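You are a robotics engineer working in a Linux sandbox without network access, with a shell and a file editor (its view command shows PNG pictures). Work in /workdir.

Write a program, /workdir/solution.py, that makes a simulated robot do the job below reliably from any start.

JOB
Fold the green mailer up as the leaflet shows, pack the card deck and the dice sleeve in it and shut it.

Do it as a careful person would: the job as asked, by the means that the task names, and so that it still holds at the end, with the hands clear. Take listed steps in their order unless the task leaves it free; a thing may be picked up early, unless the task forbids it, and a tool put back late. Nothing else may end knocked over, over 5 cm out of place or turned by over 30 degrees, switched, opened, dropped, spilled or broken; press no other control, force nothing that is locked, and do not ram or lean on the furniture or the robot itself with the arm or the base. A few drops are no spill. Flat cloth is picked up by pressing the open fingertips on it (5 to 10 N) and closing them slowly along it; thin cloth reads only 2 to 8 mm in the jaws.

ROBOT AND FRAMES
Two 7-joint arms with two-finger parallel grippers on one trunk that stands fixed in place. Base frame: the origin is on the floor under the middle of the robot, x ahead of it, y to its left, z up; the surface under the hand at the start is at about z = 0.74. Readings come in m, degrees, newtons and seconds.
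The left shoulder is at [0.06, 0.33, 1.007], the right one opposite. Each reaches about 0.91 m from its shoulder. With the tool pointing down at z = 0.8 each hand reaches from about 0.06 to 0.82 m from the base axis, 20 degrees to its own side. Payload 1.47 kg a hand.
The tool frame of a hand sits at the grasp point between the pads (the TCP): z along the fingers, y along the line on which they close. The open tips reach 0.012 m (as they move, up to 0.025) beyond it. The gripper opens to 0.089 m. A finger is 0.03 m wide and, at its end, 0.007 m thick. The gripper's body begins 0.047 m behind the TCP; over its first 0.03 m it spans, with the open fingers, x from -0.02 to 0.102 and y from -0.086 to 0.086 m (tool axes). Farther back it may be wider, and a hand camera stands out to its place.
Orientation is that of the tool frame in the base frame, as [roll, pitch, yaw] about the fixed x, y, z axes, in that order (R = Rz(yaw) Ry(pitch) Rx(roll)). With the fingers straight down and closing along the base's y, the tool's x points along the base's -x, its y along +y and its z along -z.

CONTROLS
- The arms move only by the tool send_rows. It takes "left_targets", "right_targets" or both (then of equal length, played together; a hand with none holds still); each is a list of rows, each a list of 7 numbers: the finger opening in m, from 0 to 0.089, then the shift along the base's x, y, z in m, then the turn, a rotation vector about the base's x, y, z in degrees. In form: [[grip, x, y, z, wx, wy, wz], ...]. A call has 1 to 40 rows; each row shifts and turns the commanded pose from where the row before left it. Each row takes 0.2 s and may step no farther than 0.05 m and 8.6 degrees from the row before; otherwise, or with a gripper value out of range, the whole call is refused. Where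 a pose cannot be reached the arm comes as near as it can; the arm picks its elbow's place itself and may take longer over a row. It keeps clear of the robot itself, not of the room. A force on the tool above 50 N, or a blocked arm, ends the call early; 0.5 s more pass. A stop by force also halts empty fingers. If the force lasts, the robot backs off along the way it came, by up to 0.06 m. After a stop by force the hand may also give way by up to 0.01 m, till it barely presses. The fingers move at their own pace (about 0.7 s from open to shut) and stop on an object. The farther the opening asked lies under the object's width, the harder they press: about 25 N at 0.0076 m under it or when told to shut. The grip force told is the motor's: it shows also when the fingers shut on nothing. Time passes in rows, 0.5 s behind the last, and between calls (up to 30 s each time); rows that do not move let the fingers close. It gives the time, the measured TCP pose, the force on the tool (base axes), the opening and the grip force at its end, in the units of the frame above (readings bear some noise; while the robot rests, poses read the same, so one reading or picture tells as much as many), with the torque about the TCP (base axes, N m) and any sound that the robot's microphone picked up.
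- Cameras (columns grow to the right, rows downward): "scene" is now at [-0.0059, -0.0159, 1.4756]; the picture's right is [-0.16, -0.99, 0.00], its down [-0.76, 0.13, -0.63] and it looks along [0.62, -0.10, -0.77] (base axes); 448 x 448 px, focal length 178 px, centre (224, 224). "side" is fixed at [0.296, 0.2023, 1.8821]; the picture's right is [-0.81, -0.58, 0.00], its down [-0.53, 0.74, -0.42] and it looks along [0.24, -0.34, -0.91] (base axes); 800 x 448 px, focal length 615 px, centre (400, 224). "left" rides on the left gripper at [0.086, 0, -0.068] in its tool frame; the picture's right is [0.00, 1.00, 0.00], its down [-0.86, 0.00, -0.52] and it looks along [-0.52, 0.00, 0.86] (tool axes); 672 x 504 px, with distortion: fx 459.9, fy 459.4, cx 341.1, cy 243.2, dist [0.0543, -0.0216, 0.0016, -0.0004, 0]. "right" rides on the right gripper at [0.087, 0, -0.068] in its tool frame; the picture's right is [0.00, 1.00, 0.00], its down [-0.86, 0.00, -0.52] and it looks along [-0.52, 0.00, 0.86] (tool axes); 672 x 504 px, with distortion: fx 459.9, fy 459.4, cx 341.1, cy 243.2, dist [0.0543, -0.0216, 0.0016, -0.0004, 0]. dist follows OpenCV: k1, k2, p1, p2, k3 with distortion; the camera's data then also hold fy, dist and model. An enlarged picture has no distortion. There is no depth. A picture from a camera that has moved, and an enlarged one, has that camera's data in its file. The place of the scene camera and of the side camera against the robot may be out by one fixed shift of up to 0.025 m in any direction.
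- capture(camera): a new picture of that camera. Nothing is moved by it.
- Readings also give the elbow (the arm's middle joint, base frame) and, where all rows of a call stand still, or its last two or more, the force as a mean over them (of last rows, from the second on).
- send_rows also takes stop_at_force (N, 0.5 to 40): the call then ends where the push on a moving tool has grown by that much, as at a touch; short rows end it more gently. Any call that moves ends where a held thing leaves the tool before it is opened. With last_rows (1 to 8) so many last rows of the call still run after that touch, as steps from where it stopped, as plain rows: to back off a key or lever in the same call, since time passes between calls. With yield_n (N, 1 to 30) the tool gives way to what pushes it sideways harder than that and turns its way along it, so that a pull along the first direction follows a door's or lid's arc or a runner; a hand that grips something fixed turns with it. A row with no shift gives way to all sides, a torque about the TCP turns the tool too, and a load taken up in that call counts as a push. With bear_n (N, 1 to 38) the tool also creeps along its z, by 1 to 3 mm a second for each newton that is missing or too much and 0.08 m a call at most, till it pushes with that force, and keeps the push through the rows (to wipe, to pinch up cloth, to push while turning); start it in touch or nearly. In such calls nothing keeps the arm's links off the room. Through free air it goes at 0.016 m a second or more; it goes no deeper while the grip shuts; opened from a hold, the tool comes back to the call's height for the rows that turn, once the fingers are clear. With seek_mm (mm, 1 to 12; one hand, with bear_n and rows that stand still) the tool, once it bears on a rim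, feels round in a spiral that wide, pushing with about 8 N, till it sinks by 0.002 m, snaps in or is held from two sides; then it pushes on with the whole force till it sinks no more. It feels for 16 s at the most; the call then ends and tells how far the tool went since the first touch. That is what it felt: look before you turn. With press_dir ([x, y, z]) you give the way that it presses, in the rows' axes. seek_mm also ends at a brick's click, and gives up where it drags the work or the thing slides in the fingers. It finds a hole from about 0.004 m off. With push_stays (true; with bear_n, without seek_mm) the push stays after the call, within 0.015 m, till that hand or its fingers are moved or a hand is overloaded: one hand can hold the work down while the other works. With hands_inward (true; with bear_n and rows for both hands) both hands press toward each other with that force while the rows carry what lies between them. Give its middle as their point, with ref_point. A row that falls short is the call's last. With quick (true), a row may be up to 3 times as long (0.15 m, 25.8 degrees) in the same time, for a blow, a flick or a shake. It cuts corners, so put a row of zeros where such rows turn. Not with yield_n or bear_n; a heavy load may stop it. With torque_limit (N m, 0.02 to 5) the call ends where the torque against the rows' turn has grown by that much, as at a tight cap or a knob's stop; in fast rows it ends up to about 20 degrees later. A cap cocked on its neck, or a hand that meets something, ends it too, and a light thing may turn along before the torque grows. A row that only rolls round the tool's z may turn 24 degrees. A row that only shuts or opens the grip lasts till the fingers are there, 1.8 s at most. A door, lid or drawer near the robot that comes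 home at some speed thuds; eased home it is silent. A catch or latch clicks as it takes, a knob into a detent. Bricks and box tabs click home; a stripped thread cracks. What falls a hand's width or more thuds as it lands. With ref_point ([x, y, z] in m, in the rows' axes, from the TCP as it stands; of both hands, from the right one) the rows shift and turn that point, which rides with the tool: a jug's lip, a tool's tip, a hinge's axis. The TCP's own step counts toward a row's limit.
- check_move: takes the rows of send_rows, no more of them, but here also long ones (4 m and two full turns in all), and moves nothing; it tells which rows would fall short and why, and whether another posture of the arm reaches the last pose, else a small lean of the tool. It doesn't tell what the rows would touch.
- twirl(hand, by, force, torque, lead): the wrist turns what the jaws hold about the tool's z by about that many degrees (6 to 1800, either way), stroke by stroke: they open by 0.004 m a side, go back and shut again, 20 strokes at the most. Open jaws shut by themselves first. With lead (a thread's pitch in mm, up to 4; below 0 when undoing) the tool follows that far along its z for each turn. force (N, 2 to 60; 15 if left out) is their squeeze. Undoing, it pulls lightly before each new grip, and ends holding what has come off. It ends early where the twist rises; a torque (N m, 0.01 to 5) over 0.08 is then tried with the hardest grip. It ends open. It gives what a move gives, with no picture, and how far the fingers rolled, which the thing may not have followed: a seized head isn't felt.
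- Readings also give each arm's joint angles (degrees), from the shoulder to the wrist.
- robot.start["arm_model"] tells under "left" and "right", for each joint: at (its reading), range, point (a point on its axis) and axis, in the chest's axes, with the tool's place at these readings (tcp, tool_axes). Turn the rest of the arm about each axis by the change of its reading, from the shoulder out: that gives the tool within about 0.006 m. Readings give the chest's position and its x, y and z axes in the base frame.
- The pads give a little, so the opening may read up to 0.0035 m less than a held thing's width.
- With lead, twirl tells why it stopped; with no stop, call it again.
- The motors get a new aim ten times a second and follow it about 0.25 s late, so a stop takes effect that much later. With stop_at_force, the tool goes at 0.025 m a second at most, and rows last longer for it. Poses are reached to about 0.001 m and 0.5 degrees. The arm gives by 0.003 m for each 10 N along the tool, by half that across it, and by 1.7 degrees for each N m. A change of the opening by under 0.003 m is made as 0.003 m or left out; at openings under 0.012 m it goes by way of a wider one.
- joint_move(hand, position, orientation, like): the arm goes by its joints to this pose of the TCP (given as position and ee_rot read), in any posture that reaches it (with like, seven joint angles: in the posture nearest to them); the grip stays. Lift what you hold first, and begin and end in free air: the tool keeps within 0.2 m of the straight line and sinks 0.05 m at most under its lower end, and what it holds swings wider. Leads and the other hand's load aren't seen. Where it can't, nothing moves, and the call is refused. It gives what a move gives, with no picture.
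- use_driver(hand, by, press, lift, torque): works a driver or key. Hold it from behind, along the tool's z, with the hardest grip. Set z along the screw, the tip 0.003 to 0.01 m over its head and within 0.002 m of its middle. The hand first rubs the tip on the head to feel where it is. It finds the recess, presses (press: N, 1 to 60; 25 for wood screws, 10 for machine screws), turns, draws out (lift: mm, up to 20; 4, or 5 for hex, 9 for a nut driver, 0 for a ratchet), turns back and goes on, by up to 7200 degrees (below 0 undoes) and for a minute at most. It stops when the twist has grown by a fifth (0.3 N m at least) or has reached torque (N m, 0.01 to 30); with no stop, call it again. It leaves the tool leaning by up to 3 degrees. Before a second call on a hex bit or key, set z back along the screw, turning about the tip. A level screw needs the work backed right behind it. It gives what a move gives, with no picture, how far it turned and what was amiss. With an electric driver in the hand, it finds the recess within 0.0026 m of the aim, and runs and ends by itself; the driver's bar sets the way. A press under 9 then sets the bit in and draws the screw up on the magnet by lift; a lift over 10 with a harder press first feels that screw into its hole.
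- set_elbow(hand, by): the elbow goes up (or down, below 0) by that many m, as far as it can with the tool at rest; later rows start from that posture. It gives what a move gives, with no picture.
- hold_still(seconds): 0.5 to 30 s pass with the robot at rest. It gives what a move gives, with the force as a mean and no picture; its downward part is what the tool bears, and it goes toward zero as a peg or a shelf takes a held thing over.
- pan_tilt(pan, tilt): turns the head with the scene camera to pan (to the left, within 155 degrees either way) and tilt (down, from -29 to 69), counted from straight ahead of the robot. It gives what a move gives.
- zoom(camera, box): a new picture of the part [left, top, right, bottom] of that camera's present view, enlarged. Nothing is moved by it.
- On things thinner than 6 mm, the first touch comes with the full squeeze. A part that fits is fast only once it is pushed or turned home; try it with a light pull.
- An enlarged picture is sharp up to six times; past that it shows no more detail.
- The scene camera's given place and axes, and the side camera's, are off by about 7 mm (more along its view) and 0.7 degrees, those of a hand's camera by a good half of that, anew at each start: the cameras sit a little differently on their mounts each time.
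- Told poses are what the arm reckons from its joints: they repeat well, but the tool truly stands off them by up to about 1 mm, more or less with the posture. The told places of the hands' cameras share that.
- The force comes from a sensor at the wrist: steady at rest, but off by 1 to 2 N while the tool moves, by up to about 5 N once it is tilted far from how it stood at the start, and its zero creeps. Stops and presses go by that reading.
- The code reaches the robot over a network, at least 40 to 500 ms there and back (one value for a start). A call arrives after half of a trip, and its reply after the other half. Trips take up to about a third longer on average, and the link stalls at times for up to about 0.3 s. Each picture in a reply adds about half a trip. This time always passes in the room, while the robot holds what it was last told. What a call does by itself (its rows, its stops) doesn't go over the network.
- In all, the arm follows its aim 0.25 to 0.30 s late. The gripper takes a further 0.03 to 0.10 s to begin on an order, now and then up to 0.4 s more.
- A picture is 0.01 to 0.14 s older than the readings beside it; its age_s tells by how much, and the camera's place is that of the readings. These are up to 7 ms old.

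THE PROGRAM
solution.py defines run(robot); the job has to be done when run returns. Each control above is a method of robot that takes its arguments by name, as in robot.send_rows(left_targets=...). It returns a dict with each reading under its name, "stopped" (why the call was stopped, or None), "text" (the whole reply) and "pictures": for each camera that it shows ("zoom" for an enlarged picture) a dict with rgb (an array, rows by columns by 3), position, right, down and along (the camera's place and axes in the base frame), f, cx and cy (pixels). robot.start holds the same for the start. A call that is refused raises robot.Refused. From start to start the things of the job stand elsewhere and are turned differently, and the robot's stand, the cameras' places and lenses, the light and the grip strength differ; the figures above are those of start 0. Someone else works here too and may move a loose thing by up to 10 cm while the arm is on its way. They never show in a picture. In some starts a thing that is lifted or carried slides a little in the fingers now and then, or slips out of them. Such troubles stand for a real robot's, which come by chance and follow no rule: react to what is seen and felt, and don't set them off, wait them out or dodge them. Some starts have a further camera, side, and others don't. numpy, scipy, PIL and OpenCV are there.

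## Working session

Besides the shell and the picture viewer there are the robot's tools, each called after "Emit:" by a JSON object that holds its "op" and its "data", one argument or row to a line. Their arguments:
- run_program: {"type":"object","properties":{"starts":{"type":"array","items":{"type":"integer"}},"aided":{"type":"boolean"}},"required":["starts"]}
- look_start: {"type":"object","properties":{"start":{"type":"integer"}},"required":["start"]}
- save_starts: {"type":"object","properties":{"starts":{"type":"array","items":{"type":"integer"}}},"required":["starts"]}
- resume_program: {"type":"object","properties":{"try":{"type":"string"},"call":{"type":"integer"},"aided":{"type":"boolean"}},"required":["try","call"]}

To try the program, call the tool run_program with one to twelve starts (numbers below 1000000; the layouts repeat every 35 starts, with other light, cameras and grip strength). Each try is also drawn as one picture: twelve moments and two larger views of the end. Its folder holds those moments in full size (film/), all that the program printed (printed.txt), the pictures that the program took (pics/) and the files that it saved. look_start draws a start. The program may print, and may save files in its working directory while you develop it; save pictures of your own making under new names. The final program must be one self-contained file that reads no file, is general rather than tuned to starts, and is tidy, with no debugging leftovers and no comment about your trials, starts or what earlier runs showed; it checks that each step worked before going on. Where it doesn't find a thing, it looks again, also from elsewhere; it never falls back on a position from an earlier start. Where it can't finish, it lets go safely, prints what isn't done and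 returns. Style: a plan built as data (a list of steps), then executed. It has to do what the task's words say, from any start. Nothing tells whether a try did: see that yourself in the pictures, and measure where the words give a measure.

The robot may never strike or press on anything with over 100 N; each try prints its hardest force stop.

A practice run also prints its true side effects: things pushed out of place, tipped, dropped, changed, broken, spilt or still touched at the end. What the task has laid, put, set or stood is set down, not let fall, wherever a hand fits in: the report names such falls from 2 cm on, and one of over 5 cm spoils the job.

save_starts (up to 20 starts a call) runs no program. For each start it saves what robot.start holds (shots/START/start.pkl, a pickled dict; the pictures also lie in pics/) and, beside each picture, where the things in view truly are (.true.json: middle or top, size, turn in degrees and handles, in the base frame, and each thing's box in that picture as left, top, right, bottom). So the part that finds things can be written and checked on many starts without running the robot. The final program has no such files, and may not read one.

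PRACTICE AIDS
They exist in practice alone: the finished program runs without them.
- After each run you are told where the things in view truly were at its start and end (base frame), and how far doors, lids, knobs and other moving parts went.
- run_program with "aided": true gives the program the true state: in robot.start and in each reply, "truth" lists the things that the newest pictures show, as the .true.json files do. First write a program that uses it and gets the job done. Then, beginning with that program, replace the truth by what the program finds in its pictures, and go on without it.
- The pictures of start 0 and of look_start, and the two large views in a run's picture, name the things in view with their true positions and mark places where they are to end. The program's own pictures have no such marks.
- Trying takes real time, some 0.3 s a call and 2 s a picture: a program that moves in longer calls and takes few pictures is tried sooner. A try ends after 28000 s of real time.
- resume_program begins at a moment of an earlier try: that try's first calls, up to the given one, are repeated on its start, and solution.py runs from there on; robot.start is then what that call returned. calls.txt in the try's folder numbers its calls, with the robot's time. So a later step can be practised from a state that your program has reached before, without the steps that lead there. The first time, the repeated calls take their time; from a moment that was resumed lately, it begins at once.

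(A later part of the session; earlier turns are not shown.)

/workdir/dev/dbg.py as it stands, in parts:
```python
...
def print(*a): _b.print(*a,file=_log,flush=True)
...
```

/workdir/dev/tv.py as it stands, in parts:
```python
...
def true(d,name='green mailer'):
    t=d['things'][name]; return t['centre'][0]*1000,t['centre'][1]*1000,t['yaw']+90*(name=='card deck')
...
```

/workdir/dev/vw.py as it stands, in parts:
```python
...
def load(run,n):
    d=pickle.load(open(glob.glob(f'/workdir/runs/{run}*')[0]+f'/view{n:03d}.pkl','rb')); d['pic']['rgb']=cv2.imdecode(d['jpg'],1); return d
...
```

```bash
cd /workdir && sed -n 1,290p src/e_steps.py
```

```text
# ---------------------------------------------------------------- holds on the mailer

def front_grip(mailer, side, height=34, opening=0, inside=0, camera=OUTWARD):
    """The jaws across the front wall, from over its free edge."""
    return mailer.frame("front") @ tool((48, -53.5 - height, inside), (-0.25, 1, 0), camera, opening, side=side)


def side_grip(pose, side, height):
    """The jaws across a side wall, leaning away from the lid."""
    return pose @ tool((88.3, 2, height), (0, 0.14, -1), (0, -1, 0), side=side)


def hold_front(job, side, height=34):
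    """Pinches the standing front wall and sets it upright."""
    if job.holds.get(side) == "front":
        return
    arms, mailer = job.arms, job.mailer
    job.let_go()
    job.look()
    arms.swing(side, front_grip(mailer, side, 120), front_grip(mailer, side, height))
    job.confirm(-side)
    arms.jaws(side, 32)
    arms.go(side, front_grip(mailer, side, height), step=15, hold=1)
    job.pinch(side, "front")
    job.glide({"front": max(86, mailer.angle["front"])})


def hold_side(job, side, *then):
    """Pinches a side wall that is locked; `then` are places to which the mailer is to go."""
    job.let_go()
    job.look()
    pose = job.mailer.pose
    job.arms.swing(side, side_grip(pose, side, 130), *(side_grip(p, side, 35) for p in (pose, *then)))
    job.confirm(-side)
    job.arms.go(side, side_grip(pose, side, 100), opening=32)
    job.arms.go(side, side_grip(pose, side, 35), step=15, hold=1)
    job.pinch(side, "floor", 4.5, 9.5)


def hold_ears(job, side, *then):
    """Pinches both ears of a side and presses them down, which squares the front and the back wall."""
    arms, mailer = job.arms, job.mailer
    job.let_go()
    job.look()
    pose = mailer.pose
    arms.swing(side, side_grip(pose, side, 130), *(side_grip(p, side, 12) for p in (pose, *then)))
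    job.confirm(-side)
    arms.go(side, side_grip(pose, side, 80), opening=30)
    arms.go(side, side_grip(pose, side, 22), step=15, hold=1)
    job.pinch(side, "floor")
    for height in (10, 4, 0, -3, -6, -9):
        arms.go(side, side_grip(pose, side, height), step=2, hold=2)
        if arms.pose(side)[2, 3] < side_grip(pose, side, 10)[2, 3] or arms.push(side) > 30:
            break
    arms.relieve(side, 4)
    mailer.angle.update({"front": 91, "back": 91, ("front ear", side): 90, ("back ear", side): 90})


def carry(job, goal):
    """Moves the held mailer just clear of the table."""
    lifted = shift(0, 0, 6)
    job.glide(pose=lifted @ job.mailer.pose)
    job.glide(pose=lifted @ goal)
    job.glide(pose=goal)


# ---------------------------------------------------------------- front wall, back wall and ears

def drag_to_edge(job):
    """Slides the blank with two finger tips until its front wall hangs over the table's edge."""
    arms, mailer = job.arms, job.mailer

    def tips(pose, height):
        return {s: (tool(apply(pose, (s * 120, 10, height)), (0, s * 0.12, -1), (cosd(35), -s * sind(35), 0)), 0) for s in SIDES}

    for _ in range(6):
        job.edge = table_edge(job.look()) or job.edge
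        start, goal = mailer.pose, on_table(job.edge + 76, 0, -90)
        u, v, _ = apply(np.linalg.inv(goal), start[:3, 3])
        distance, angle = apart(start, goal)
        if abs(u) < 30 and abs(v) < 10 and angle < 4:
            return
        count = int(max(distance / 10, angle / 4)) + 2
        way = [tips(between(start, goal, 1.1 * k / count), -6) for k in range(count + 1)]
        for s in SIDES:
            arms.swing(s, tips(start, 140)[s][0], way[0][s][0], way[-1][s][0])
        arms.play([tips(start, 10)], hold=2)
        arms.play(way[:1], step=4)
        arms.play(way[1:] + [tips(between(start, goal, 1.1), 30)])
    raise Trouble("the blank does not slide to the table's edge")


def fold_front(job):
    """One hand holds the blank down; the other lifts the overhanging wall, pinches it and creases it."""
    arms, mailer = job.arms, job.mailer
    if mailer.angle["front"] > 45:
        hold_front(job, LEFT)
    else:
        drag_to_edge(job)
        pose = mailer.pose

        def weight(height):
            return pose @ tool((62, 30, height), (-0.25, 0, -1), (1, 0, 0), 89)

        def lifter(v, height):
            return pose @ tool((50, v, height), (-0.25, 0.28, -1), INWARD, 80, across=-40, back=14, side=LEFT)

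        arms.swing(RIGHT, weight(120), weight(0))
        job.confirm(LEFT)
        arms.go(RIGHT, weight(25), opening=89)
        arms.go(RIGHT, weight(-2), step=10)
        arms.swing(LEFT, lifter(-135, 150), lifter(-117, 0),
                   *(front_grip(Mailer(pose, {"front": a}), LEFT, camera=INWARD) for a in (72, 146)))
        arms.go(LEFT, lifter(-128, 30), lifter(-128, 0), lifter(-117, 0), opening=80)
        arc = zip(np.linspace(58, 61, 12), np.linspace(6.5, 78, 12))
        arms.go(LEFT, *(lifter(-53.5 - radius * cosd(a), radius * sind(a)) for radius, a in arc), step=5)
        mailer.angle["front"] = 72
        arms.go(LEFT, front_grip(mailer, LEFT, 40, 40, 15, INWARD), opening=40)
        arms.go(LEFT, front_grip(mailer, LEFT, camera=INWARD), opening=24, step=6, hold=2)
        job.pinch(LEFT, "front")
        arms.back_off(RIGHT, 60)
        arms.go(RIGHT, pose @ tool((260, 60, 220), (-0.4, 0, -1), (1, 0, 0), 89))
    job.glide({"front": 146}, hold=10)
    job.glide({"front": 80})
    carry(job, on_table(np.clip(480, job.edge + 100, job.edge + 160), 0, -90))


def fold_back(job):
    """Tips the blank to get a finger under the right back ear, and creases the back wall by that ear."""
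    arms, mailer, ear = job.arms, job.mailer, ("back ear", RIGHT)
    hold_front(job, LEFT)
    job.look()
    pose = mailer.pose
    tipped = pose @ turn((0, 1, 0), -10, (-136, 0, 0))
    seat = tool((102, 78, 0), (-cosd(25), -sind(25), 0), (0, 1, 0))
    grip = Mailer(tipped, {ear: 30}).frame(ear) @ seat
    stages = [{"back": 80, ear: 0}, {"back": 110, ear: -15}, {"back": 146, ear: -35}]
    lowest = apply(grip, [(x, y, finger_reach(60)) for x in (-15.5, 15.5) for y in (-36.5, 36.5)])[:, 2].min()

    def scoop(out, height):
        return shift(*pose[:3, 0] * out + (0, 0, TABLE + 2 + height - lowest)) @ grip

    arms.swing(RIGHT, scoop(60, 130), grip, *(Mailer(pose, stage).frame(ear) @ seat for stage in stages))
    job.glide(pose=tipped)
    arms.go(RIGHT, scoop(45, 0), opening=60)
    arms.go(RIGHT, scoop(-12, 0), step=10)
    mailer.angle[ear] = 30
    arms.go(RIGHT, grip, opening=24, step=8, hold=2)
    job.pinch(RIGHT, ear)
    job.glide({"back": 20, ear: 35}, pose=pose)
    job.let_go(LEFT)
    arms.go(LEFT, shift(0, 230, 30) @ arms.aim[LEFT])
    for stage in stages:
        job.glide(stage, hold=10 if stage is stages[-1] else 0)
    job.glide({"back": 79, ear: 0})
    job.let_go()


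def fold_ears(job, side):
    """A finger tip sweeps each ear of a side round until it lies almost flat on its wall."""
    arms, mailer = job.arms, job.mailer
    hold_front(job, -side)
    pose = mailer.pose
    for ear, v_sign, along, camera, way in (
        ("back ear", 1, (-0.7, 0.3, -1), (1, -1.2, 0),
         [(175, 70, 90), (160, 88, 26), (126, 84, 22), (128, 53, 21), (117, 31, 21), (101, 20, 22), (82, 18, 22),
          (67, 24, 22), (57, 33, 22), (62, 14, 24), (62, 8, 100)]),
        ("front ear", -1, (-0.3, 0, -1), (1, 0, 0),
         [(126, 90, 110), (126, 85, 24), (125, 73, 24), (128, 53, 24), (122, 34, 24), (104, 20, 25), (85, 16, 25),
          (67, 23, 25), (57, 33, 25), (62, 14, 24), (62, 8, 100)]),
    ):
        poses = [pose @ tool((u, v_sign * v, z), along, camera, side=side) for u, v, z in way]
        if v_sign > 0:
            arms.swing(side, shift(0, 0, 60) @ poses[0], *poses)
        arms.go(side, *poses[:3], opening=0)
        arms.go(side, *poses[3:9], step=8, hold=8)
        arms.go(side, *poses[9:])
        mailer.angle[ear, side] = 87
    mailer.angle["back"] = 66
    if side == RIGHT:
        job.let_go()


def raise_back(job):
    """Sweeping its ears leans the back wall out; this sets it up again by the left one."""
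    arms, mailer, ear = job.arms, job.mailer, ("back ear", LEFT)
    hold_front(job, RIGHT)

    def grip(above):
        return mailer.frame(ear) @ tool((117.3, 86.5 + above, 0), (-0.45, -1, 0), (1, 0, 0), side=LEFT)

    arms.swing(LEFT, grip(70), grip(0))
    arms.jaws(LEFT, 24)
    arms.go(LEFT, grip(0), step=15, hold=2)
    job.pinch(LEFT, ear)
    job.glide({"back": 90}, hold=3)
    mailer.angle.update({"front": 81, "back": 81})
    job.let_go()


# ---------------------------------------------------------------- side walls

def roll_side(job, side):
    """Sweeps a side flap up and over its ears, squeezes it shut and pushes its tabs into the floor."""
    arms, mailer = job.arms, job.mailer
    place = on_table(510, -70 * side, -90 + 22 * side)
    if side in job.locked:
        return
    (hold_side if job.locked else hold_ears)(job, -side, place)
    carry(job, place)
    job.look()
    pose = mailer.pose

    def mark(u, z, lean, opening=0, across=0):
        along = (-sind(lean), 0.14, -cosd(lean))
        return pose @ tool((u, 0, z), along, (0, -1, 0), opening, opening / 2 + across, side=side), opening

    def sweep(*way, **how):
        arms.trace(side, *(mark(*point) for point in way), **how)

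    arms.swing(side, *(mark(*point)[0] for point in ((245, 130, 45), (240, 8, 45), (100, 73, 36), (50, 60, 0), (88, 18, 0))))
    job.glide(pose=pose @ turn((0, 1, 0), -8 * side, (-91 * side, 0, 0)))
    sweep((240, 10, 45), (205, 10, 45), step=15)
    sweep((198, 27, 45), step=8)
    job.glide(pose=pose)
    sweep((180, 50, 45), (155, 66, 42), (125, 74, 38), (100, 73, 36), step=8)
    sweep(*((90.5 - 14 * sind(a), 62.5 + 14 * cosd(a), lean, 0, 7) for a, lean in ((20, 32), (45, 26), (65, 18), (80, 10))), step=3)
    sweep((78, 64, 10, 0, -7), (77, 56, 10, 0, -7), step=3, hold=2)
    sweep((73, 66, 8, 0, -7), (62, 72, 0), step=4)
    sweep(*((62, 72, 0, opening) for opening in range(13, 64, 5)), hold=2)
    for point in ((60, 65, 10, 62), (55, 61, 9, 53), (50, 58, 8, 47), (52, 42, 4, 42), (61, 31, 2, 32), (70, 25, 0, 22)):
        sweep(point, step=5, hold=2)
        require(arms.push(side) < 13, "the side flap is in the fingers' way")
    sweep((75, 26, 0, 17), (79, 31, 0, 13), (82, 35, 0, 8), step=2, hold=2)
    sweep((88, 37, 0), hold=3)
    mailer.angle.update({(panel, side): 90 for panel in ("outer", "ridge", "inner", "front ear", "back ear")})
    job.pinch(side, "floor", 4.5, 12)
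    arms.clicks = 0
    for height in (22, 17, 13, 9, 5):
        if arms.clicks < 2 and arms.push(side) < 36:
            sweep((88, height, 0), step=2, hold=1)
    arms.relieve(side)
    arms.jaws(side, 20)
    del job.holds[side]
    sweep((78, 90, 0, 20))
    for v in (0, 20, -20):
        for height in (90, 68, 62, 59, 56, 53, 50, 68):
            if arms.clicks < 2:
                arms.go(side, shift(*v * pose[:3, 1]) @ mark(88, height, 0)[0], opening=0, step=3 + 12 * (height > 65), hold=1)
    sweep((88, 110, 0, arms.grip[side]))
    arms.go(side, shift(0, -side * 90, 60) @ arms.aim[side])
    require(arms.clicks, "the tabs did not click into their slots")
    job.locked.add(side)
    job.stand_by(side)
    carry(job, HOME)
    job.let_go()


# ---------------------------------------------------------------- deck and dice

def facing(side, azimuth):
    """A level direction, given by its azimuth for the left hand."""
    return np.array([cosd(azimuth), -side * sind(azimuth), 0])


def hover(job, item):
    """Brings a hand over an item until its camera sees it there; gives the hand, its azimuth and its grip."""
    arms = job.arms
    side = LEFT if item.pose[1, 3] > 0 else RIGHT
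    job.stand_by(-side)
    azimuth = -70
    for attempt in range(5):
        azimuth = wrap(-side * yaw_of(item.pose), 180, np.clip(azimuth - 90, -170, -150))
        grip = reachable_grip(job, side, item, azimuth)
        above = shift(0, 0, 110) @ grip
        distance, angle = apart(arms.aim[side], above)
        if attempt and distance < 8 and angle < 6:
            return side, azimuth, grip
        if attempt == 0 or angle > 30:
            arms.swing(side, above, grip)
        arms.go(side, above, opening=min(89, item.width + 40), hold=2)
        item.seen = locate_item(item, [job.eyes.view(NAME[side])], around(item.pose, 120, 5))
        if not item.seen:
            break
    return None


def find(job, item):
    """Looks for an item where it was last, then all over the table, and ends with a hand over it."""
```

```bash
cd /workdir && sed -n 290,530p src/e_steps.py; cat src/f_run.py
```

```text
    """Looks for an item where it was last, then all over the table, and ends with a hand over it."""
    approach = item.seen and hover(job, item)
    for views, area in () if approach else job.vantages():
        approach = locate_item(item, views, area, close=False) and hover(job, item)
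        if approach:
            break
    require(approach, f"the {item.name} is not to be found")
    return approach


def take(job, side, item, grip):
    """Takes an item across its width and lifts it; gives the hand's pose on the item."""
    arms = job.arms
    arms.go(side, shift(0, 0, 110) @ grip, shift(0, 0, 30) @ grip)
    arms.go(side, grip, step=5, hold=1, touch=10)
    require(apart(arms.pose(side), grip)[0] < 6, f"the fingers came down on the {item.name}")
    arms.go(side, grip)
    job.pinch(side, item, item.width - 7, item.width + 5, item.width - 10)
    item.way_back = [shift(0, 0, 40) @ grip]
    arms.go(side, *item.way_back, step=15)
    require(arms.opening(side) > item.width - 8, f"the {item.name} slipped out")
    return np.linalg.inv(item.pose) @ grip


def reachable_grip(job, side, item, azimuth):
    """The most upright grip on an item that the arm reaches."""
    ahead = facing(side, azimuth)
    across = np.cross(DOWN, ahead)
    place = item.pose[:3, 3] + ahead * (12 if item is job.deck else 0)
    out = unit((place - job.arms.kinematics[side].points[0]) * (1, 1, 0))
    for pitch, roll in ((0, 0), (10, 0), (15, 5), (25, 10), (35, 13)):
        along = DOWN + ahead * np.sign(ahead @ out) * sind(pitch) + across * np.sign(across @ out) * sind(roll)
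        height = max(6, 2 + 15 * sind(pitch) + (item.width / 2 + 14) * sind(roll))
        grip = tool(place + (0, 0, height), along, ahead, item.width)
        if job.arms.kinematics[side].posture([shift(0, 0, 110) @ grip, grip])[1] > 12:
            return grip
    raise Trouble(f"the {item.name} is out of reach")


def swivel(side, start, azimuth, goal, goal_azimuth):
    """Poses from start to goal that turn the wrist the way that keeps it within its range."""
    twist = -side * (goal_azimuth - azimuth)
    count = 1 + int(abs(twist) / 45)
    untwisted = pose_of(turn((0, 0, 1), -twist)[:3, :3] @ goal[:3, :3], goal[:3, 3])
    poses = [between(start, untwisted, k / count) for k in range(1, count + 1)]
    return [turn((0, 0, 1), twist * k / count, pose[:3, 3]) @ pose for k, pose in enumerate(poses, 1)]


def bring(job, side, item, *way):
    """Carries the held item along a way, by which it can also be brought back."""
    item.way_back = [*way[::-1], *item.way_back]
    job.arms.go(side, *way, hold=1)
    require(job.arms.opening(side) > item.width - 8, f"the {item.name} slipped out")


def set_down(job, side, item, goal):
    """Lowers the held item until it rests, and lets go."""
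    arms = job.arms
    arms.go(side, shift(0, 0, -2) @ goal, step=5, hold=1, touch=7)
    require(arms.pose(side)[2, 3] < goal[2, 3] + 18, f"something is in the way of the {item.name}")
    arms.jaws(side, item.width + 8)
    del job.holds[side]
    arms.go(side, shift(0, 0, 70) @ arms.aim[side], step=15)


def clear_away(job, item):
    """Puts an item aside where the blank will not sweep it along."""
    side, _, grip = find(job, item)
    if abs(item.pose[1, 3]) > 390:
        return
    hold = take(job, side, item, grip)
    place = on_table(max(470, job.edge + 110), -410 * side, yaw_of(item.pose), 0)
    bring(job, side, item, shift(0, 0, 40) @ place @ hold)
    set_down(job, side, item, place @ hold)
    item.pose = place


def packed(job, item):
    """Whether an item is seen to lie flat in the tray."""
    views, tray, before = job.look(), job.mailer.pose, item.pose
    for level in (CARD, CARD + job.deck.height):
        item.pose = on_table(0, 0, 0, level)
        if locate_item(item, views, around(tray, 50, 4)):
            corners = apply(np.linalg.inv(tray) @ item.pose, item.faces["top"])
            if (abs(corners[:, :2]) < (88, 56)).all():
                return True
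    item.pose = before
    return False


def pack(job, item):
    """Lays the deck on the floor of the tray, or the dice across the deck."""
    if packed(job, item):
        return
    arms, pose = job.arms, job.mailer.pose
    side, azimuth, grip = find(job, item)
    hold = take(job, side, item, grip)
    if item is job.deck:
        goal, goal_azimuth = pose @ tool((0, -9, 6.75), DOWN, (0, -1, 0), item.width), -180
    else:
        goal, goal_azimuth = pose @ tool((0, -14, 26.5), (0, 0.11, -1), (-1, 0, 0), item.width, side=side), -90
    goal = shift(0, 0, hold[2, 3] + finger_reach(item.width) * hold[2, 2] - 6) @ goal
    lift = shift(0, 0, 75 if item is job.deck else 55)
    forward = shift(*-20 * pose[:3, 1])
    beside = shift(*side * 270 * pose[:3, 0]) @ forward @ lift @ goal
    raised = shift(0, 0, 75) @ grip
    bring(job, side, item, raised, *swivel(side, raised, azimuth, beside, goal_azimuth - side * (yaw_of(pose) + 90)))
    job.confirm(-side)
    bring(job, side, item, forward @ lift @ goal, lift @ goal)
    set_down(job, side, item, goal)
    arms.go(side, shift(0, 0, 40) @ forward @ forward @ arms.aim[side])
    require(packed(job, item), f"the {item.name} does not lie in the tray")


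# ---------------------------------------------------------------- the lid

def wing_mark(pose, side, u, v, opening=0, z=98):
    """The hand from the side, the upper corner of its front finger's tip at (u, v, z)."""
    camera = unit((1, 0, -1))
    return pose @ tool((u, v, z) + 15.5 * camera, (-1, 0, -1), camera, opening, opening / 2, side=side), opening


def squeeze_wing(job, side):
    """Sweeps a wing forward and squeezes it flat on the lid, so that it springs back to a right angle."""
    arms, pose = job.arms, job.mailer.pose

    def sweep(*way, **how):
        arms.trace(side, *(wing_mark(pose, side, *point) for point in way), **how)

    arms.swing(side, *(wing_mark(pose, side, *point)[0] for point in ((170, 85, 0, 150), (115, 72), (55, 53))))
    sweep((150, 80), (115, 76), hold=1)
    sweep((115, 62), (111, 46), (100, 33), (90, 27), step=5)
    sweep((90, 27, 34), hold=3)
    sweep((78, 24, 34), (66, 27, 31), step=5, hold=1)
    sweep((56, 36, 22), (53, 44, 13), (53, 52.5), step=4, hold=10)
    job.pinch(side, "lid", 3.5, 10)
    job.mailer.angle["wing", side] = 172


def release_wing(job, side):
    pose = job.mailer.pose
    job.arms.trace(side, wing_mark(pose, side, 55, 27, 32), step=8)
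    job.arms.trace(side, wing_mark(pose, side, 125, 27, 32, 115), step=15)
    del job.holds[side]
    job.mailer.angle["wing", side] = 97


def fold_tuck(job):
    """The left hand sweeps the tuck forward and down while the right one holds the lid."""
    arms, pose = job.arms, job.mailer.pose

    def mark(ahead, above, opening=0):
        return pose @ tool((-15, 53.5 - ahead, 166 + above), (0.1, 0, -1), (-1, 0, 0), opening, -opening / 2), opening

    def sweep(*way, **how):
        arms.trace(LEFT, *(mark(*point) for point in way), **how)

    arms.swing(LEFT, mark(-30, 80)[0], mark(30, -30, 34)[0])
    sweep((-24, 35), hold=1)
    sweep((-8, 35), (10, 31), (24, 19), (30, 8), step=5)
    sweep((30, 8, 37), hold=3)
    sweep((33, -5, 37), (29, -18, 33), step=5, hold=1)
    sweep((19, -28, 23), (15, -30, 19), step=4, hold=8)
    sweep((30, -28, 34), (30, 40, 34), step=10)
    job.mailer.angle["tuck"] = 85


def fold_flaps(job):
    hold_front(job, LEFT, 46)
    squeeze_wing(job, RIGHT)
    job.let_go(LEFT)
    job.arms.go(LEFT, shift(-40, 80, 40) @ job.arms.aim[LEFT])
    fold_tuck(job)
    squeeze_wing(job, LEFT)
    for side in SIDES:
        release_wing(job, side)


def shut_lid(job):
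    """The right hand steadies the tray; the left one, astride the lid's edge, steers the tuck in."""
    arms, mailer = job.arms, job.mailer
    job.look()
    pose = mailer.pose

    def lid(angle):
        return pose @ turn((1, 0, 0), angle, (0, 53.5, 62))

    def weight(height):
        camera = np.array([cosd(18), 0, -sind(18)])
        return pose @ tool((87.5, -10, height) + 15.5 * camera, (-sind(18), 0, -cosd(18)), camera, 50)

    def astride(angle, corner=66):
        lean = lerp(8, 56, angle / 70)
        depth = 28 * cosd(corner - lean)
        opening = 28 * sind(corner - lean) + depth * sind(lean) / cosd(lean) + 2
        at = (-10, 54.5, 166 - depth / cosd(lean))
        return lid(angle) @ tool(at, (0, -sind(lean), -cosd(lean)), (-1, 0, 0), opening, opening / 2), opening

    def presser(angle):
        at = apply(np.linalg.inv(pose) @ lid(angle), (-10, 54.5, 117))
        return pose @ tool(at, DOWN, (-1, 0, 0), 72, 36)

    arms.swing(RIGHT, weight(120), weight(58))
    job.confirm(LEFT)
    arms.go(RIGHT, weight(70), opening=50, step=15)
    arms.go(RIGHT, weight(58), step=3, hold=1)
    angles = np.linspace(np.clip(mailer.angle["lid"], 0, 66), 70, 21)
    first, opening = astride(angles[0])
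    arms.swing(LEFT, first @ shift(0, 0, -50), first, astride(70)[0], presser(90))
    arms.go(LEFT, first @ shift(0, 0, -25), opening=opening + 16)
    arms.go(LEFT, first, step=5)
    arms.jaws(LEFT, opening)
    arms.trace(LEFT, *(astride(a) for a in angles[1:]), hold=2)
    arms.trace(LEFT, (between(arms.aim[LEFT], presser(70), 0.5), 59), (presser(70), 72), hold=1)
    arms.go(LEFT, *(presser(a) for a in (78, 85, 90, 95)), step=3, hold=2)
    mailer.angle.update({"lid": 90, "tuck": 90})
    arms.go(RIGHT, weight(66), step=2)
    arms.back_off(RIGHT, 80)
    arms.go(LEFT, shift(0, 0, 10) @ arms.aim[LEFT], step=2)
    arms.back_off(LEFT, 50)


def press_lid(job):
    """Presses the lid's front edge home."""
    arms = job.arms
    job.look()
    job.stand_by(RIGHT)

    def tip(height):
        return job.mailer.pose @ tool((0, -38, height), DOWN, (-1, 0, 0))

    arms.swing(LEFT, tip(120), tip(55))
    arms.go(LEFT, tip(100), opening=0, hold=2)
    arms.go(LEFT, tip(54), step=3, hold=15)
    arms.go(LEFT, tip(68), step=2)
    arms.go(LEFT, tip(120))
    job.mailer.angle.update({"lid": 90, "tuck": 90})



# ---------------------------------------------------------------- the plan

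def plan(job):
    """The steps in their order: (what it does, action, its arguments, the angles that creases must then have)."""
    def ears(side):
        return {("front ear", side): (70, 112), ("back ear", side): (70, 112)}

    return [
        ("find the blank", survey, (), {}),
        ("put the card deck aside", clear_away, (job.deck,), {}),
        ("put the dice sleeve aside", clear_away, (job.dice,), {}),
        ("slide the blank to the table's edge", drag_to_edge, (), {}),
        ("calibrate the hand cameras", calibrate, (), {}),
        ("fold up the front wall", fold_front, (), {"front": (65, 105)}),
        ("fold up the back wall", fold_back, (), {"back": (60, 105)}),
        ("fold in the right ears", fold_ears, (RIGHT,), ears(RIGHT)),
        ("fold in the left ears", fold_ears, (LEFT,), ears(LEFT)),
        ("set the back wall upright", raise_back, (), {"back": (72, 100)}),
        ("roll in the right side wall", roll_side, (RIGHT,), {("outer", RIGHT): (84, 96)}),
        ("roll in the left side wall", roll_side, (LEFT,), {("outer", LEFT): (84, 96)}),
        ("pack the card deck", pack, (job.deck,), {}),
        ("pack the dice sleeve", pack, (job.dice,), {}),
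        ("fold the wings and the tuck", fold_flaps, (),
         {"tuck": (70, 110), ("wing", LEFT): (86, 125), ("wing", RIGHT): (86, 125)}),
        ("shut the lid", shut_lid, (), {"lid": (66, 96)}),
        ("press the lid home", press_lid, (), {"lid": (88, 96)}),
    ]


def carry_out(job, action, arguments, angles, again):
    """Does one step and checks it; a step that is done again starts from a new look."""
    if again:
        job.stand_clear()
        if action is not survey:
            job.look(*angles)
    action(job, *arguments)
    if angles:
        job.look(*angles)
    for crease, (least, most) in angles.items():
        require(least <= job.mailer.angle[crease] <= most, f"a crease stands at {job.mailer.angle[crease]:.0f} degrees")


def run(robot):
    job = Job(robot)
    steps, failures = plan(job), 0
    while steps and failures < 4:
        name, *step = steps[0]
        try:
            carry_out(job, *step, again=failures > 0)
            steps, failures = steps[1:], 0
        except (Trouble, robot.Refused) as trouble:
            print(f"Could not {name}: {trouble}")
            failures += 1
    try:
        job.stand_clear()
    except (Trouble, robot.Refused) as trouble:
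        print(f"Could not take the hands clear: {trouble}")
    print("Not done: " + "; ".join(step[0] for step in steps) if steps else "The mailer is folded, packed and shut.")
```

```bash
cd /workdir && cat dev/dbg.py dev/mk.sh dev/res.sh dev/last.sh dev/dry.py dev/sub.py dev/vw.py; nproc; free -g
```

```text
# ======== debug shim ========
import sys as _s, builtins as _b, pickle as _p
_log=open('log.txt','w'); _J=[]; _D=[]; _N=[0]
def print(*a): _b.print(*a,file=_log,flush=True)
_TR={'front wall':'front','back wall':'back','lid':'lid','tuck flap':'tuck'}
for _x in SIDES: _TR.update({NAME[_x]+' '+k:(v,_x) for k,v in{'front ear':'front ear','back ear':'back ear','outer wall':'outer','wall top':'ridge','inner wall':'inner','lid wing':'wing'}.items()})
def _k(p): return p[:2] if isinstance(p,str) else (p[0][0]+('e' if 'ear' in p[0] else '')+'LR'[p[1]>0])
def _where():
    f=_s._getframe(2); o=[]
    while f and f.f_code.co_name not in('run','attempt','carry_out'):
        n=f.f_code.co_name
        if n not in('go','trace','play','sweep','jaws','_play','back_off'): o.append(f'{n}:{f.f_lineno}')
        f=f.f_back
    return '<'.join(x if i==len(o)-1 or i==0 and len(o)>2 else x.split(':')[0] for i,x in enumerate(o))
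_T={}; _A={}
def _take(r):
    for t in r.get('truth',[]):
        _T[t['name']]=t
        if 'now' in t: _A[_TR[t['name'][13:]]]=t['now']
def _truth(r):
    o=''
    for t in r.get('truth',[]):
        if t['name']=='green mailer' and _J[0].mailer.pose is not None:
            P=_J[0].mailer.pose; d=np.array(t['centre'])*1000-P[:3,3]; o+=f" dbox={d[0]:.0f},{d[1]:.0f},{d[2]:.0f},{wrap(t['yaw']-yaw_of(P)):.0f}"
    for s,it in _J[0].holds.items():
        if isinstance(it,Item):
            for t in r.get('truth',[]):
                if t['name']==it.name: o+=' held='+','.join(f'{x:.0f}' for x in apply(np.linalg.inv(_J[0].arms.pose(s)),np.array(t['centre'])*1000))+f" tilt={t.get('tilt')}"
    return o+' '+' '.join(f"{_k(_TR[t['name'][13:]])}={t['now']:.0f}" for t in r.get('truth',[]) if 'now' in t and min(abs(t['now']),abs(t['now']-90))>2.5)
_play0=Arms.play
def _play(self,frames,**k):
    try: _play0(self,frames,**k)
    finally:
        r=self.reply; _take(r); o=f"{_where()} t={r['time_s']:.1f}"
        for s in frames[0]:
            if self.aim[s][2,3]>1000: continue
            e=(self.pose(s)-frames[-1][s][0])[:3,3]; o+=f" |{NAME[s][0]} e={','.join(f'{x:.0f}' for x in e)} F={','.join(f'{x:.0f}' for x in self.reading(s,'force'))} g={self.opening(s):.1f}"
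        odd=[str(v)[:160] for k_,v in r.items() if 'reach' in k_ or k_=='stopped' and v]+[l[:60] for l in r['text'].splitlines() if 'heard' in l]
        if '|' in o or odd: print(o.replace('-0,','0,').replace('-0 ','0 ')+_truth(r),*(['!!']+odd if odd else []))
Arms.play=_play
_post0=Kinematics.posture
def _post(self,poses):
    q,m=_post0(self,poses)
    if m<8 and len(poses)>1: print('  !! margin',round(m),np.round(q).astype(int).tolist(),_where())
    return q,m
Kinematics.posture=_post
_init0=Job.__init__
def _init(self,robot):
    _J.append(self)
    if 'arm_model' not in robot.start: robot.start.update(_S17)
    _init0(self,robot)
Job.__init__=_init
_view0=Eyes.view
def _view(self,camera,*a):
    r=self.robot.capture(camera=camera); _take(r); j=_J[0]
    _D.append(dict(where=_where(),cam=camera,t=j.arms.reply['time_s'],truth=r.get('truth'),known=dict(_A),mounts=dict(self.mounts),things={k:v for k,v in _T.items() if 'now' not in v},pose=j.mailer.pose,angle=dict(j.mailer.angle),holds={s:str(v) for s,v in j.holds.items()},
        pic={k:v for k,v in r['pictures'][camera].items() if k!='rgb'},jpg=cv2.imencode('.png',r['pictures'][camera]['rgb'])[1]))
    if not hasattr(type(self.robot),'fake'): _p.dump(_D[-1],open(f'view{len(_D):03d}.pkl','wb'))
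    return View(camera,r['pictures'][camera],self.mounts)
Eyes.view=_view
def _terr(th,name,per=360):
    t=_T.get(name)
    if not t: return np.round([*th.pose[:2,3],yaw_of(th.pose)]).tolist()
    return 'err='+','.join(f'{x:.1f}' for x in (*(th.pose[:2,3]-np.array(t['centre'][:2])*1000),wrap(yaw_of(th.pose)-t['yaw']-90*(name=='card deck'),per)))
_Q=[0]; _fit0=fit
def fit(*a,**k): _Q[0]=_fit0(*a,**k); return _Q[0]
_look0=Job.look
def _look(self,*c):
    if hasattr(type(self.eyes.robot),'fake'):
        [self.view_from(s,self.lookout(s)) for s in self.free_hands()]; self.eyes.robot.fake(self); return []
    n=len(_D); r=_look0(self,*c); m=self.mailer
    if len(_D)>n: print('  look',_where().split('<')[-1],f'v{len(_D)} q={_Q[0]:.2f}',_terr(m,'green mailer'),' '.join(f'{_k(k)}={m.angle[k]:.0f}/{_A.get(k,0):.0f}' for k in dict.fromkeys(('front','back','lid')+c) if abs(m.angle[k])>3 or k in c),f'edge={self.edge}'*int(m.angle['front']<20))
    return r
Job.look=_look
_li0=locate_item; _se0=search; _S=[0]
def search(*a): r=_se0(*a); _S[0]=r[0][1]; return r
def locate_item(item,*a,**k):
    _Q[0]=0; r=_li0(item,*a,**k); print('  item',item.name[:4],_where().split('<')[0],f'v{len(_D)} {r} s={_S[0]:.2f} q={_Q[0]:.2f}',_terr(item,item.name,180) if r else ''); return r
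_ag0=agreement
def agreement(*a):
    r=_ag0(*a)
    if r<.85: print('  agree',_where(),f'v{len(_D)} {r:.2f}')
    return r
def _fake(r):
    global survey,calibrate,locate_item,agreement,table_edge,packed,View
    def survey(job):
        job.edge=r.edge; [job.stand_by(s) for s in SIDES]; job.mailer.pose=on_table(*r.box)
        for it,p in zip((job.deck,job.dice),r.items): it.pose=on_table(*p,0); it.seen=True
    locate_item=agreement=lambda *a,**k:1; table_edge=lambda v:None; View=lambda *a:None; globals()['fit']=lambda *a,**k:1; n=[0]
    def packed(job,item): job.look(); n[0]+=1; return n[0]%2==0
# ---- step dumps / resume
import base64 as _64
_RES=None; _END=99
class _Count:
    def __init__(s,r): s._r=r; s.start=r.start; s.Refused=r.Refused
    def __getattr__(s,n):
        f=getattr(s._r,n)
        def g(**k): _N[0]+=1; return f(**k)
        return g
def _state(job):
    return dict(job={k:v for k,v in job.__dict__.items() if k not in('arms','eyes','mailer','deck','dice','holds','sight','sighted')},holds=dict(job.holds),things={k:dict(pose=getattr(job,k).pose,angle=dict(getattr(job,k).angle),seen=getattr(getattr(job,k),'seen',0)) for k in('mailer','deck','dice')},
        aim=job.arms.aim,grip=job.arms.grip,eyes={k:v for k,v in job.eyes.__dict__.items() if k!='robot'},A=_A,T=_T,call=_N[0],start={k:job.arms.robot.start[k] for k in('arm_model','chest axes','chest position')})
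_plan0=plan
def plan(job):
    steps=_plan0(job); first=0
    if _RES:
        first,st=_RES; job.__dict__.update(st['job']); job.holds=st['holds']; job.eyes.__dict__.update(st['eyes']); _A.update(st['A']); _T.update(st['T']); _N[0]=st['call']
        for k,v in st['things'].items(): getattr(job,k).__dict__.update(v)
        if st['aim']: job.arms.aim=st['aim']
        job.arms.grip=st['grip']
    def wrapped(i,f):
        def attempt(job,*a):
            print(f'STEP {i} {f.__name__} call={_N[0]}')
            if not hasattr(type(job.arms.robot),'fake') and not any(isinstance(v,Item) for v in job.holds.values()): _p.dump(_state(job),open(f'state{i:02d}_{_N[0]}.pkl','wb'))
            return f(job,*a)
        return attempt
    return [(s[0],wrapped(i,s[1]),*s[2:]) for i,s in enumerate(steps)][first:_END]
_run0=run
def run(robot):
    if hasattr(type(robot),'fake'): _fake(robot)
    if _RES: robot.start.update(_RES[1]['start'])
    _run0(robot if hasattr(type(robot),'fake') else _Count(robot))
#!/bin/bash
# mk.sh = clean program; mk.sh d [extra files] = with the debug shim
cd /workdir; cat src/?_*.py > solution.py
if [ "$1" = d ]; then shift; cat dev/s17.py dev/dbg.py "$@" >> solution.py; fi
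#!/bin/bash
# res.sh RUN STEP [extra]: debug build that resumes at that step; prints the call
cd /workdir; f=$(ls runs/$1*/state$(printf %02d $2)_*.pkl | sort -t_ -k3 -n | head -1)
echo "_RES=($2,_p.loads(_64.b64decode('$(base64 -w0 $f)')))" > /tmp/res.py; dev/mk.sh d /tmp/res.py $3; echo $f
#!/bin/bash
# last.sh [run glob, default last] [keep regex] [tail]: log with call numbers
python3 - "$@" <<'PY'
import sys,glob,re
a=sys.argv[1:]+['','','200'][len(sys.argv)-1:]
for d in (sorted(glob.glob('/workdir/runs/'+a[0]+'*')) if a[0] else sorted(glob.glob('/workdir/runs/*'))[-1:]):
    C=[(int(l.split()[0]),float(l.split()[1])) for l in open(d+'/calls.txt') if l[0].isdigit() and 'capture' not in l and 'zoom' not in l]
    out=[]
    for l in open(d+'/log.txt'):
        m=re.search(r' t=([\d.]+)',l)
        if m and C: l=l.replace(m[0],' #%d'%min(C,key=lambda c:abs(c[1]-float(m[1])))[0],1)
        if re.search(a[1],l): out.append(re.sub(' +',' ',l).replace('[ ','[').rstrip()[:220])
    print('==',d[14:]); print('\n'.join(out[-int(a[2]):])); p=open(d+'/printed.txt').read()[-300:].strip()
    if p: print(p)
PY
"dry run of solution.py (debug build): kinematics + clearance. usage: dry.py edge bx,by,yaw deckx,y,yaw dicex,y,yaw"
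import sys,pickle,numpy as np,os,cv2,re
os.chdir('/tmp'); sys.path[:0]=['/workdir','/workdir/dev']
import solution as S, geo
from scipy.spatial import cKDTree
S.print=lambda *a: print(*a) if '!!' in str(a) or 'not ' in str(a).lower() else None
st=pickle.load(open('/workdir/shots/17/start.pkl','rb')); a=sys.argv[1:]+['330','474,-71,-90','562,214,132','578,-350,0'][len(sys.argv)-1:]
EDGE=float(a[0]); PAN=os.environ.get('PAN')
class Fake:
    Refused=ZeroDivisionError; edge=EDGE; box=eval(a[1]); items=[eval(a[2]),eval(a[3])]
    def __init__(s):
        s.start=st; s.r=dict(st); s.k={h:S.Kinematics(st,h) for h in S.SIDES}; s.q={h:np.radians(st[S.NAME[h]+'_joint angles']) for h in s.k}; s.bad={}; s.g={h:89 for h in s.k}
        s.T={h:s.k[h].forward(s.q[h][None])[0][0] for h in s.k}; s.W={}; s.r['text']='click click'; s.r['pictures']={c:dict(rgb=np.zeros((2,2,3),np.uint8)) for c in('left','right','scene')}; s.drags=0
    def fake(s,job):
        if sys._getframe(2).f_code.co_name=='drag_to_edge':
            s.drags+=1
            if s.drags==2: job.mailer.pose=S.on_table(EDGE+76,0,-90)
    def set(s,h,T,it):
        q,_=s.k[h].solve(T,s.q[h][None],it); F,P,_=s.k[h].forward(q); q=q[0]; e=np.linalg.norm((F[0]-T)[:3,3]); s.q[h]=q; n=S.NAME[h]; c=n[0]
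        s.r[n+'_position']=list(T[:3,3]/1000); s.r[n+'_ee_rot']=list(S.Rotation.from_matrix(T[:3,:3]).as_euler('xyz',degrees=True)); s.T[h]=T; s.r[n+'_force']=[0,0,12]
        Q=np.degrees(q); m=np.minimum(Q-np.degrees(s.k[h].limits[:,0]),np.degrees(s.k[h].limits[:,1])-Q)
        if e>2: s.note(c+':IKERR',-e)
        if m.min()<5: s.note(f'{c}:J{m.argmin()+1}lim',m.min())
        if Q[3]<32: s.note(c+':J4straight',Q[3])
        p,lab=geo.samples(s.g[h]); w=S.apply(T,p); P=P[0]; arm=np.vstack([np.linspace(P[3],P[4],8),np.linspace(P[4],P[6],3)]); s.W[h]=(w,lab,arm)
        t=np.hypot(np.maximum(EDGE-w[:,0],0),np.maximum(w[:,2]-740,0)); t=np.where(t==0,-np.minimum(w[:,0]-EDGE,740-w[:,2]),t); t[np.char.startswith(lab,'pad')]+=12; t[np.char.startswith(lab,'bak')]+=8
        if t.min()<4: s.note(f'{c}:{lab[t.argmin()]}/table',t.min())
        t=np.where((w[:,2]<970)&(abs(w[:,1])<330),EDGE+455+(w[:,2]-740)*.3-w[:,0],1e3)
        if t.min()<10: s.note(f'{c}:{lab[t.argmin()]}/leaflet',t.min())
        d=np.hypot(arm[:,0],arm[:,1]).min()-95
        if d<10: s.note(c+':arm/trunk',d)
        m=S._J[0].mailer
        if PAN and m.pose is not None and w[:,2].min()<1000 and 'glide' not in s.at:
            for pn,V in m.faces.items():
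                poly=V[:,:2]; q=S.apply(np.linalg.inv(m.frame(pn)),w); lo=poly.min(0)-6; hi=poly.max(0)+6; k=(abs(q[:,2])<6)&(q[:,0]>lo[0])&(q[:,0]<hi[0])&(q[:,1]>lo[1])&(q[:,1]<hi[1])
                if not k.any(): continue
                d=geo.polydist(q[k],poly)
                for part in set(lab[k][d<2.4]):
                    if part[:3] not in('pad','bak'): s.note(f'{c}:{part[:3]}/{S._k(pn)}',d[lab[k]==part].min())
        if len(s.W)==2:
            A,B=s.W[-1],s.W[1]
            if np.linalg.norm((s.T[-1]-s.T[1])[:3,3])<450:
                d,i=cKDTree(A[0][::3]).query(B[0][::3],distance_upper_bound=30)
                if d.min()<20: s.note(f"hands:{A[1][::3][i[d.argmin()]]}/{B[1][::3][d.argmin()]}",d.min())
            d=np.linalg.norm(A[2][:,None]-B[2],axis=-1).min()-110
            if d<15: s.note('arms',d)
    def note(s,k,v): s.bad[k]=min(v,s.bad.get(k,1e9))
    def flush(s):
        if s.bad: print(s.at,' '.join(f'{k}={v:.0f}' for k,v in s.bad.items()))
        s.bad={}; return dict(s.r)
    def joint_move(s,hand,position,orientation,like=None):
        h=-1 if hand=='left' else 1; s.q[h]=np.radians(like); s.at=S._where()
        s.set(h,S.pose_of(S.Rotation.from_euler('xyz',orientation,degrees=True).as_matrix(),np.array(position)*1000),10); return s.flush()
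    def send_rows(s,**k):
        s.at=S._where(); R={h:k[S.NAME[h]+'_targets'] for h in s.k if S.NAME[h]+'_targets' in k}
        for i in range(len(next(iter(R.values())))):
            for h in R:
                r=R[h][i]; T=s.T[h]; s.g[h]=r[0]*1000; assert 0<=r[0]<=.089 and np.linalg.norm(r[1:4])<=.05 and np.linalg.norm(r[4:])<=8.6
                if any(r[1:]): s.set(h,S.pose_of(S.Rotation.from_rotvec(r[4:],degrees=True).as_matrix()@T[:3,:3],T[:3,3]+np.array(r[1:4])*1000),5)
                g=s.g[h]; s.r[S.NAME[h]+'_opening']=(g+10 if g in(49,16) else g if g>5 else 6.5 if re.search('hold_side|squeeze_wing|pinch<roll_side',s.at) else 2)/1000
        return s.flush()
    def __getattr__(s,n): return lambda **k: dict(s.r)
S.run(Fake())
def sub(p,a,b,n=1):
    p='/workdir/'+({'a':'src/a_geo.py','b':'src/b_arms.py','c':'src/c_eyes.py','d':'src/d_job.py','e':'src/e_steps.py','f':'src/f_run.py'}.get(p,p))
    s=open(p).read(); assert a in s,a; open(p,'w').write(s.replace(a,b,n))
def cut(p,a,b,new):
    "replace from a up to (not including) b"
    p='/workdir/'+({'a':'src/a_geo.py','b':'src/b_arms.py','c':'src/c_eyes.py','d':'src/d_job.py','e':'src/e_steps.py','f':'src/f_run.py'}.get(p,p))
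    s=open(p).read(); i=s.index(a); j=s.index(b,i) if b else len(s); open(p,'w').write(s[:i]+new+s[j:])
"vw.py run n1,n2.. [cols] [cell]: contact sheet of saved views"
import sys,glob,pickle,cv2,numpy as np
def load(run,n):
    d=pickle.load(open(glob.glob(f'/workdir/runs/{run}*')[0]+f'/view{n:03d}.pkl','rb')); d['pic']['rgb']=cv2.imdecode(d['jpg'],1); return d
def sheet(ims,C=3,S=448,out='/tmp/s.png'):
    ims=[cv2.resize(i,None,fx=S/i.shape[1],fy=S/i.shape[1],interpolation=cv2.INTER_AREA) for i in ims]
    H=max(i.shape[0] for i in ims); ims=[np.pad(i,((0,H-i.shape[0]),(0,S-i.shape[1]),(0,0))) for i in ims]; C=min(C,len(ims)); ims+=[ims[0]*0]*(-len(ims)%C)
    cv2.imwrite(out,np.vstack([np.hstack(ims[i:i+C]) for i in range(0,len(ims),C)])[...,::-1])
if __name__=='__main__':
    ims=[]
    for n in sys.argv[2].split(','):
        i=load(sys.argv[1],int(n))['pic']['rgb']; i=(255*(i/255)**.8).astype(np.uint8); cv2.putText(i,n,(4,24),0,.9,(255,255,0),2); ims.append(i)
    sheet(ims,*map(int,sys.argv[3:]))
2
               total        used        free      shared  buff/cache   available
Mem:               3           0           3           0           0           3
Swap:              0           0           0
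```

```bash
cd /workdir && dev/mk.sh d && time python3 dev/dry.py 260 440,-71,-90 480,214,132 500,-350,0; echo ---; python3 dev/dry.py 330; echo; python3 dev/dry.py 422 560,0,-60 600,300,0 600,-350,30
```

```text
  !! margin -65 [83, -47, -15, 143, -23, 66, -14] swing<fold_front:827
glide<fold_front:839 l:IKERR=-7
bring<pack:1110 l:J7lim=4
---
  !! margin -10 [91, -44, -30, 138, -31, 65, -17] swing<fold_front:827
bring<pack:1110 l:J7lim=4

  !! margin 5 [75, -27, -30, 129, -18, 55, -39] swing<fold_front:827
bring<pack:1110 l:J7lim=4
real	0m6.629s
user	0m5.904s
sys	0m0.060s
```

```bash
cd /workdir && python3 - <<'E'
import json,glob,pickle
for s in range(20):
    T={}
    for f in glob.glob(f'shots/{s}/pics/*.true.json'):
        j=json.load(open(f)); j=j if isinstance(j,list) else j.get('things',j)
        for t in j: T[t['name']]=t
    o=f'{s:2d}'
    for n in ('green mailer','card deck','dice sleeve'):
        t=T.get(n); o+=f" | {t['centre'][0]*1000:.0f},{t['centre'][1]*1000:.0f},{t['yaw']:.0f}" if t else ' | -'
    o+=' '+' '.join(f"{n}:{t['centre'][0]*1000:.0f},{t['centre'][1]*1000:.0f}" for n,t in T.items() if not n.startswith(('green mailer','card deck','dice sleeve')) and 'centre' in t)
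    print(o)
E
```

```text
 0 | 528,-86,-117 | 695,146,143 | 560,-461,1 
 1 | 491,-29,-106 | 426,340,-95 | 444,-426,46 
 2 | 598,-132,-119 | 743,91,124 | 735,-438,-151 
 3 | 569,37,-44 | 535,336,-151 | 514,-221,-42 
 4 | 574,37,-148 | 614,297,94 | 623,-313,34 
 5 | 576,-162,-14 | 630,289,-174 | 500,-395,54 
 6 | 500,128,-104 | 623,431,98 | 417,-246,-122 
 7 | 580,7,-33 | 424,299,-15 | 576,-261,-136 
 8 | 500,-68,-154 | 467,182,-117 | 441,-356,-31 
 9 | 491,-104,-6 | 463,361,125 | 448,-285,-37 
10 | 562,-161,-133 | 529,178,24 | 508,-378,73 
11 | 416,-86,-73 | 527,232,-32 | 403,-350,155 
12 | 583,-95,-51 | 514,188,-112 | 513,-497,154 
13 | 477,25,-73 | 431,448,-7 | 485,-284,-112 
14 | 551,-84,-94 | 714,327,-145 | 578,-368,-149 
15 | 556,-149,-67 | 612,212,-138 | 535,-488,-164 
16 | 539,-43,-111 | 637,353,168 | 576,-440,151 
17 | 474,-71,-90 | 562,214,42 | 578,-377,0 
18 | 534,-23,-63 | 525,252,59 | 524,-344,30 
19 | 501,-46,-59 | 590,251,152 | 446,-452,-35 
```

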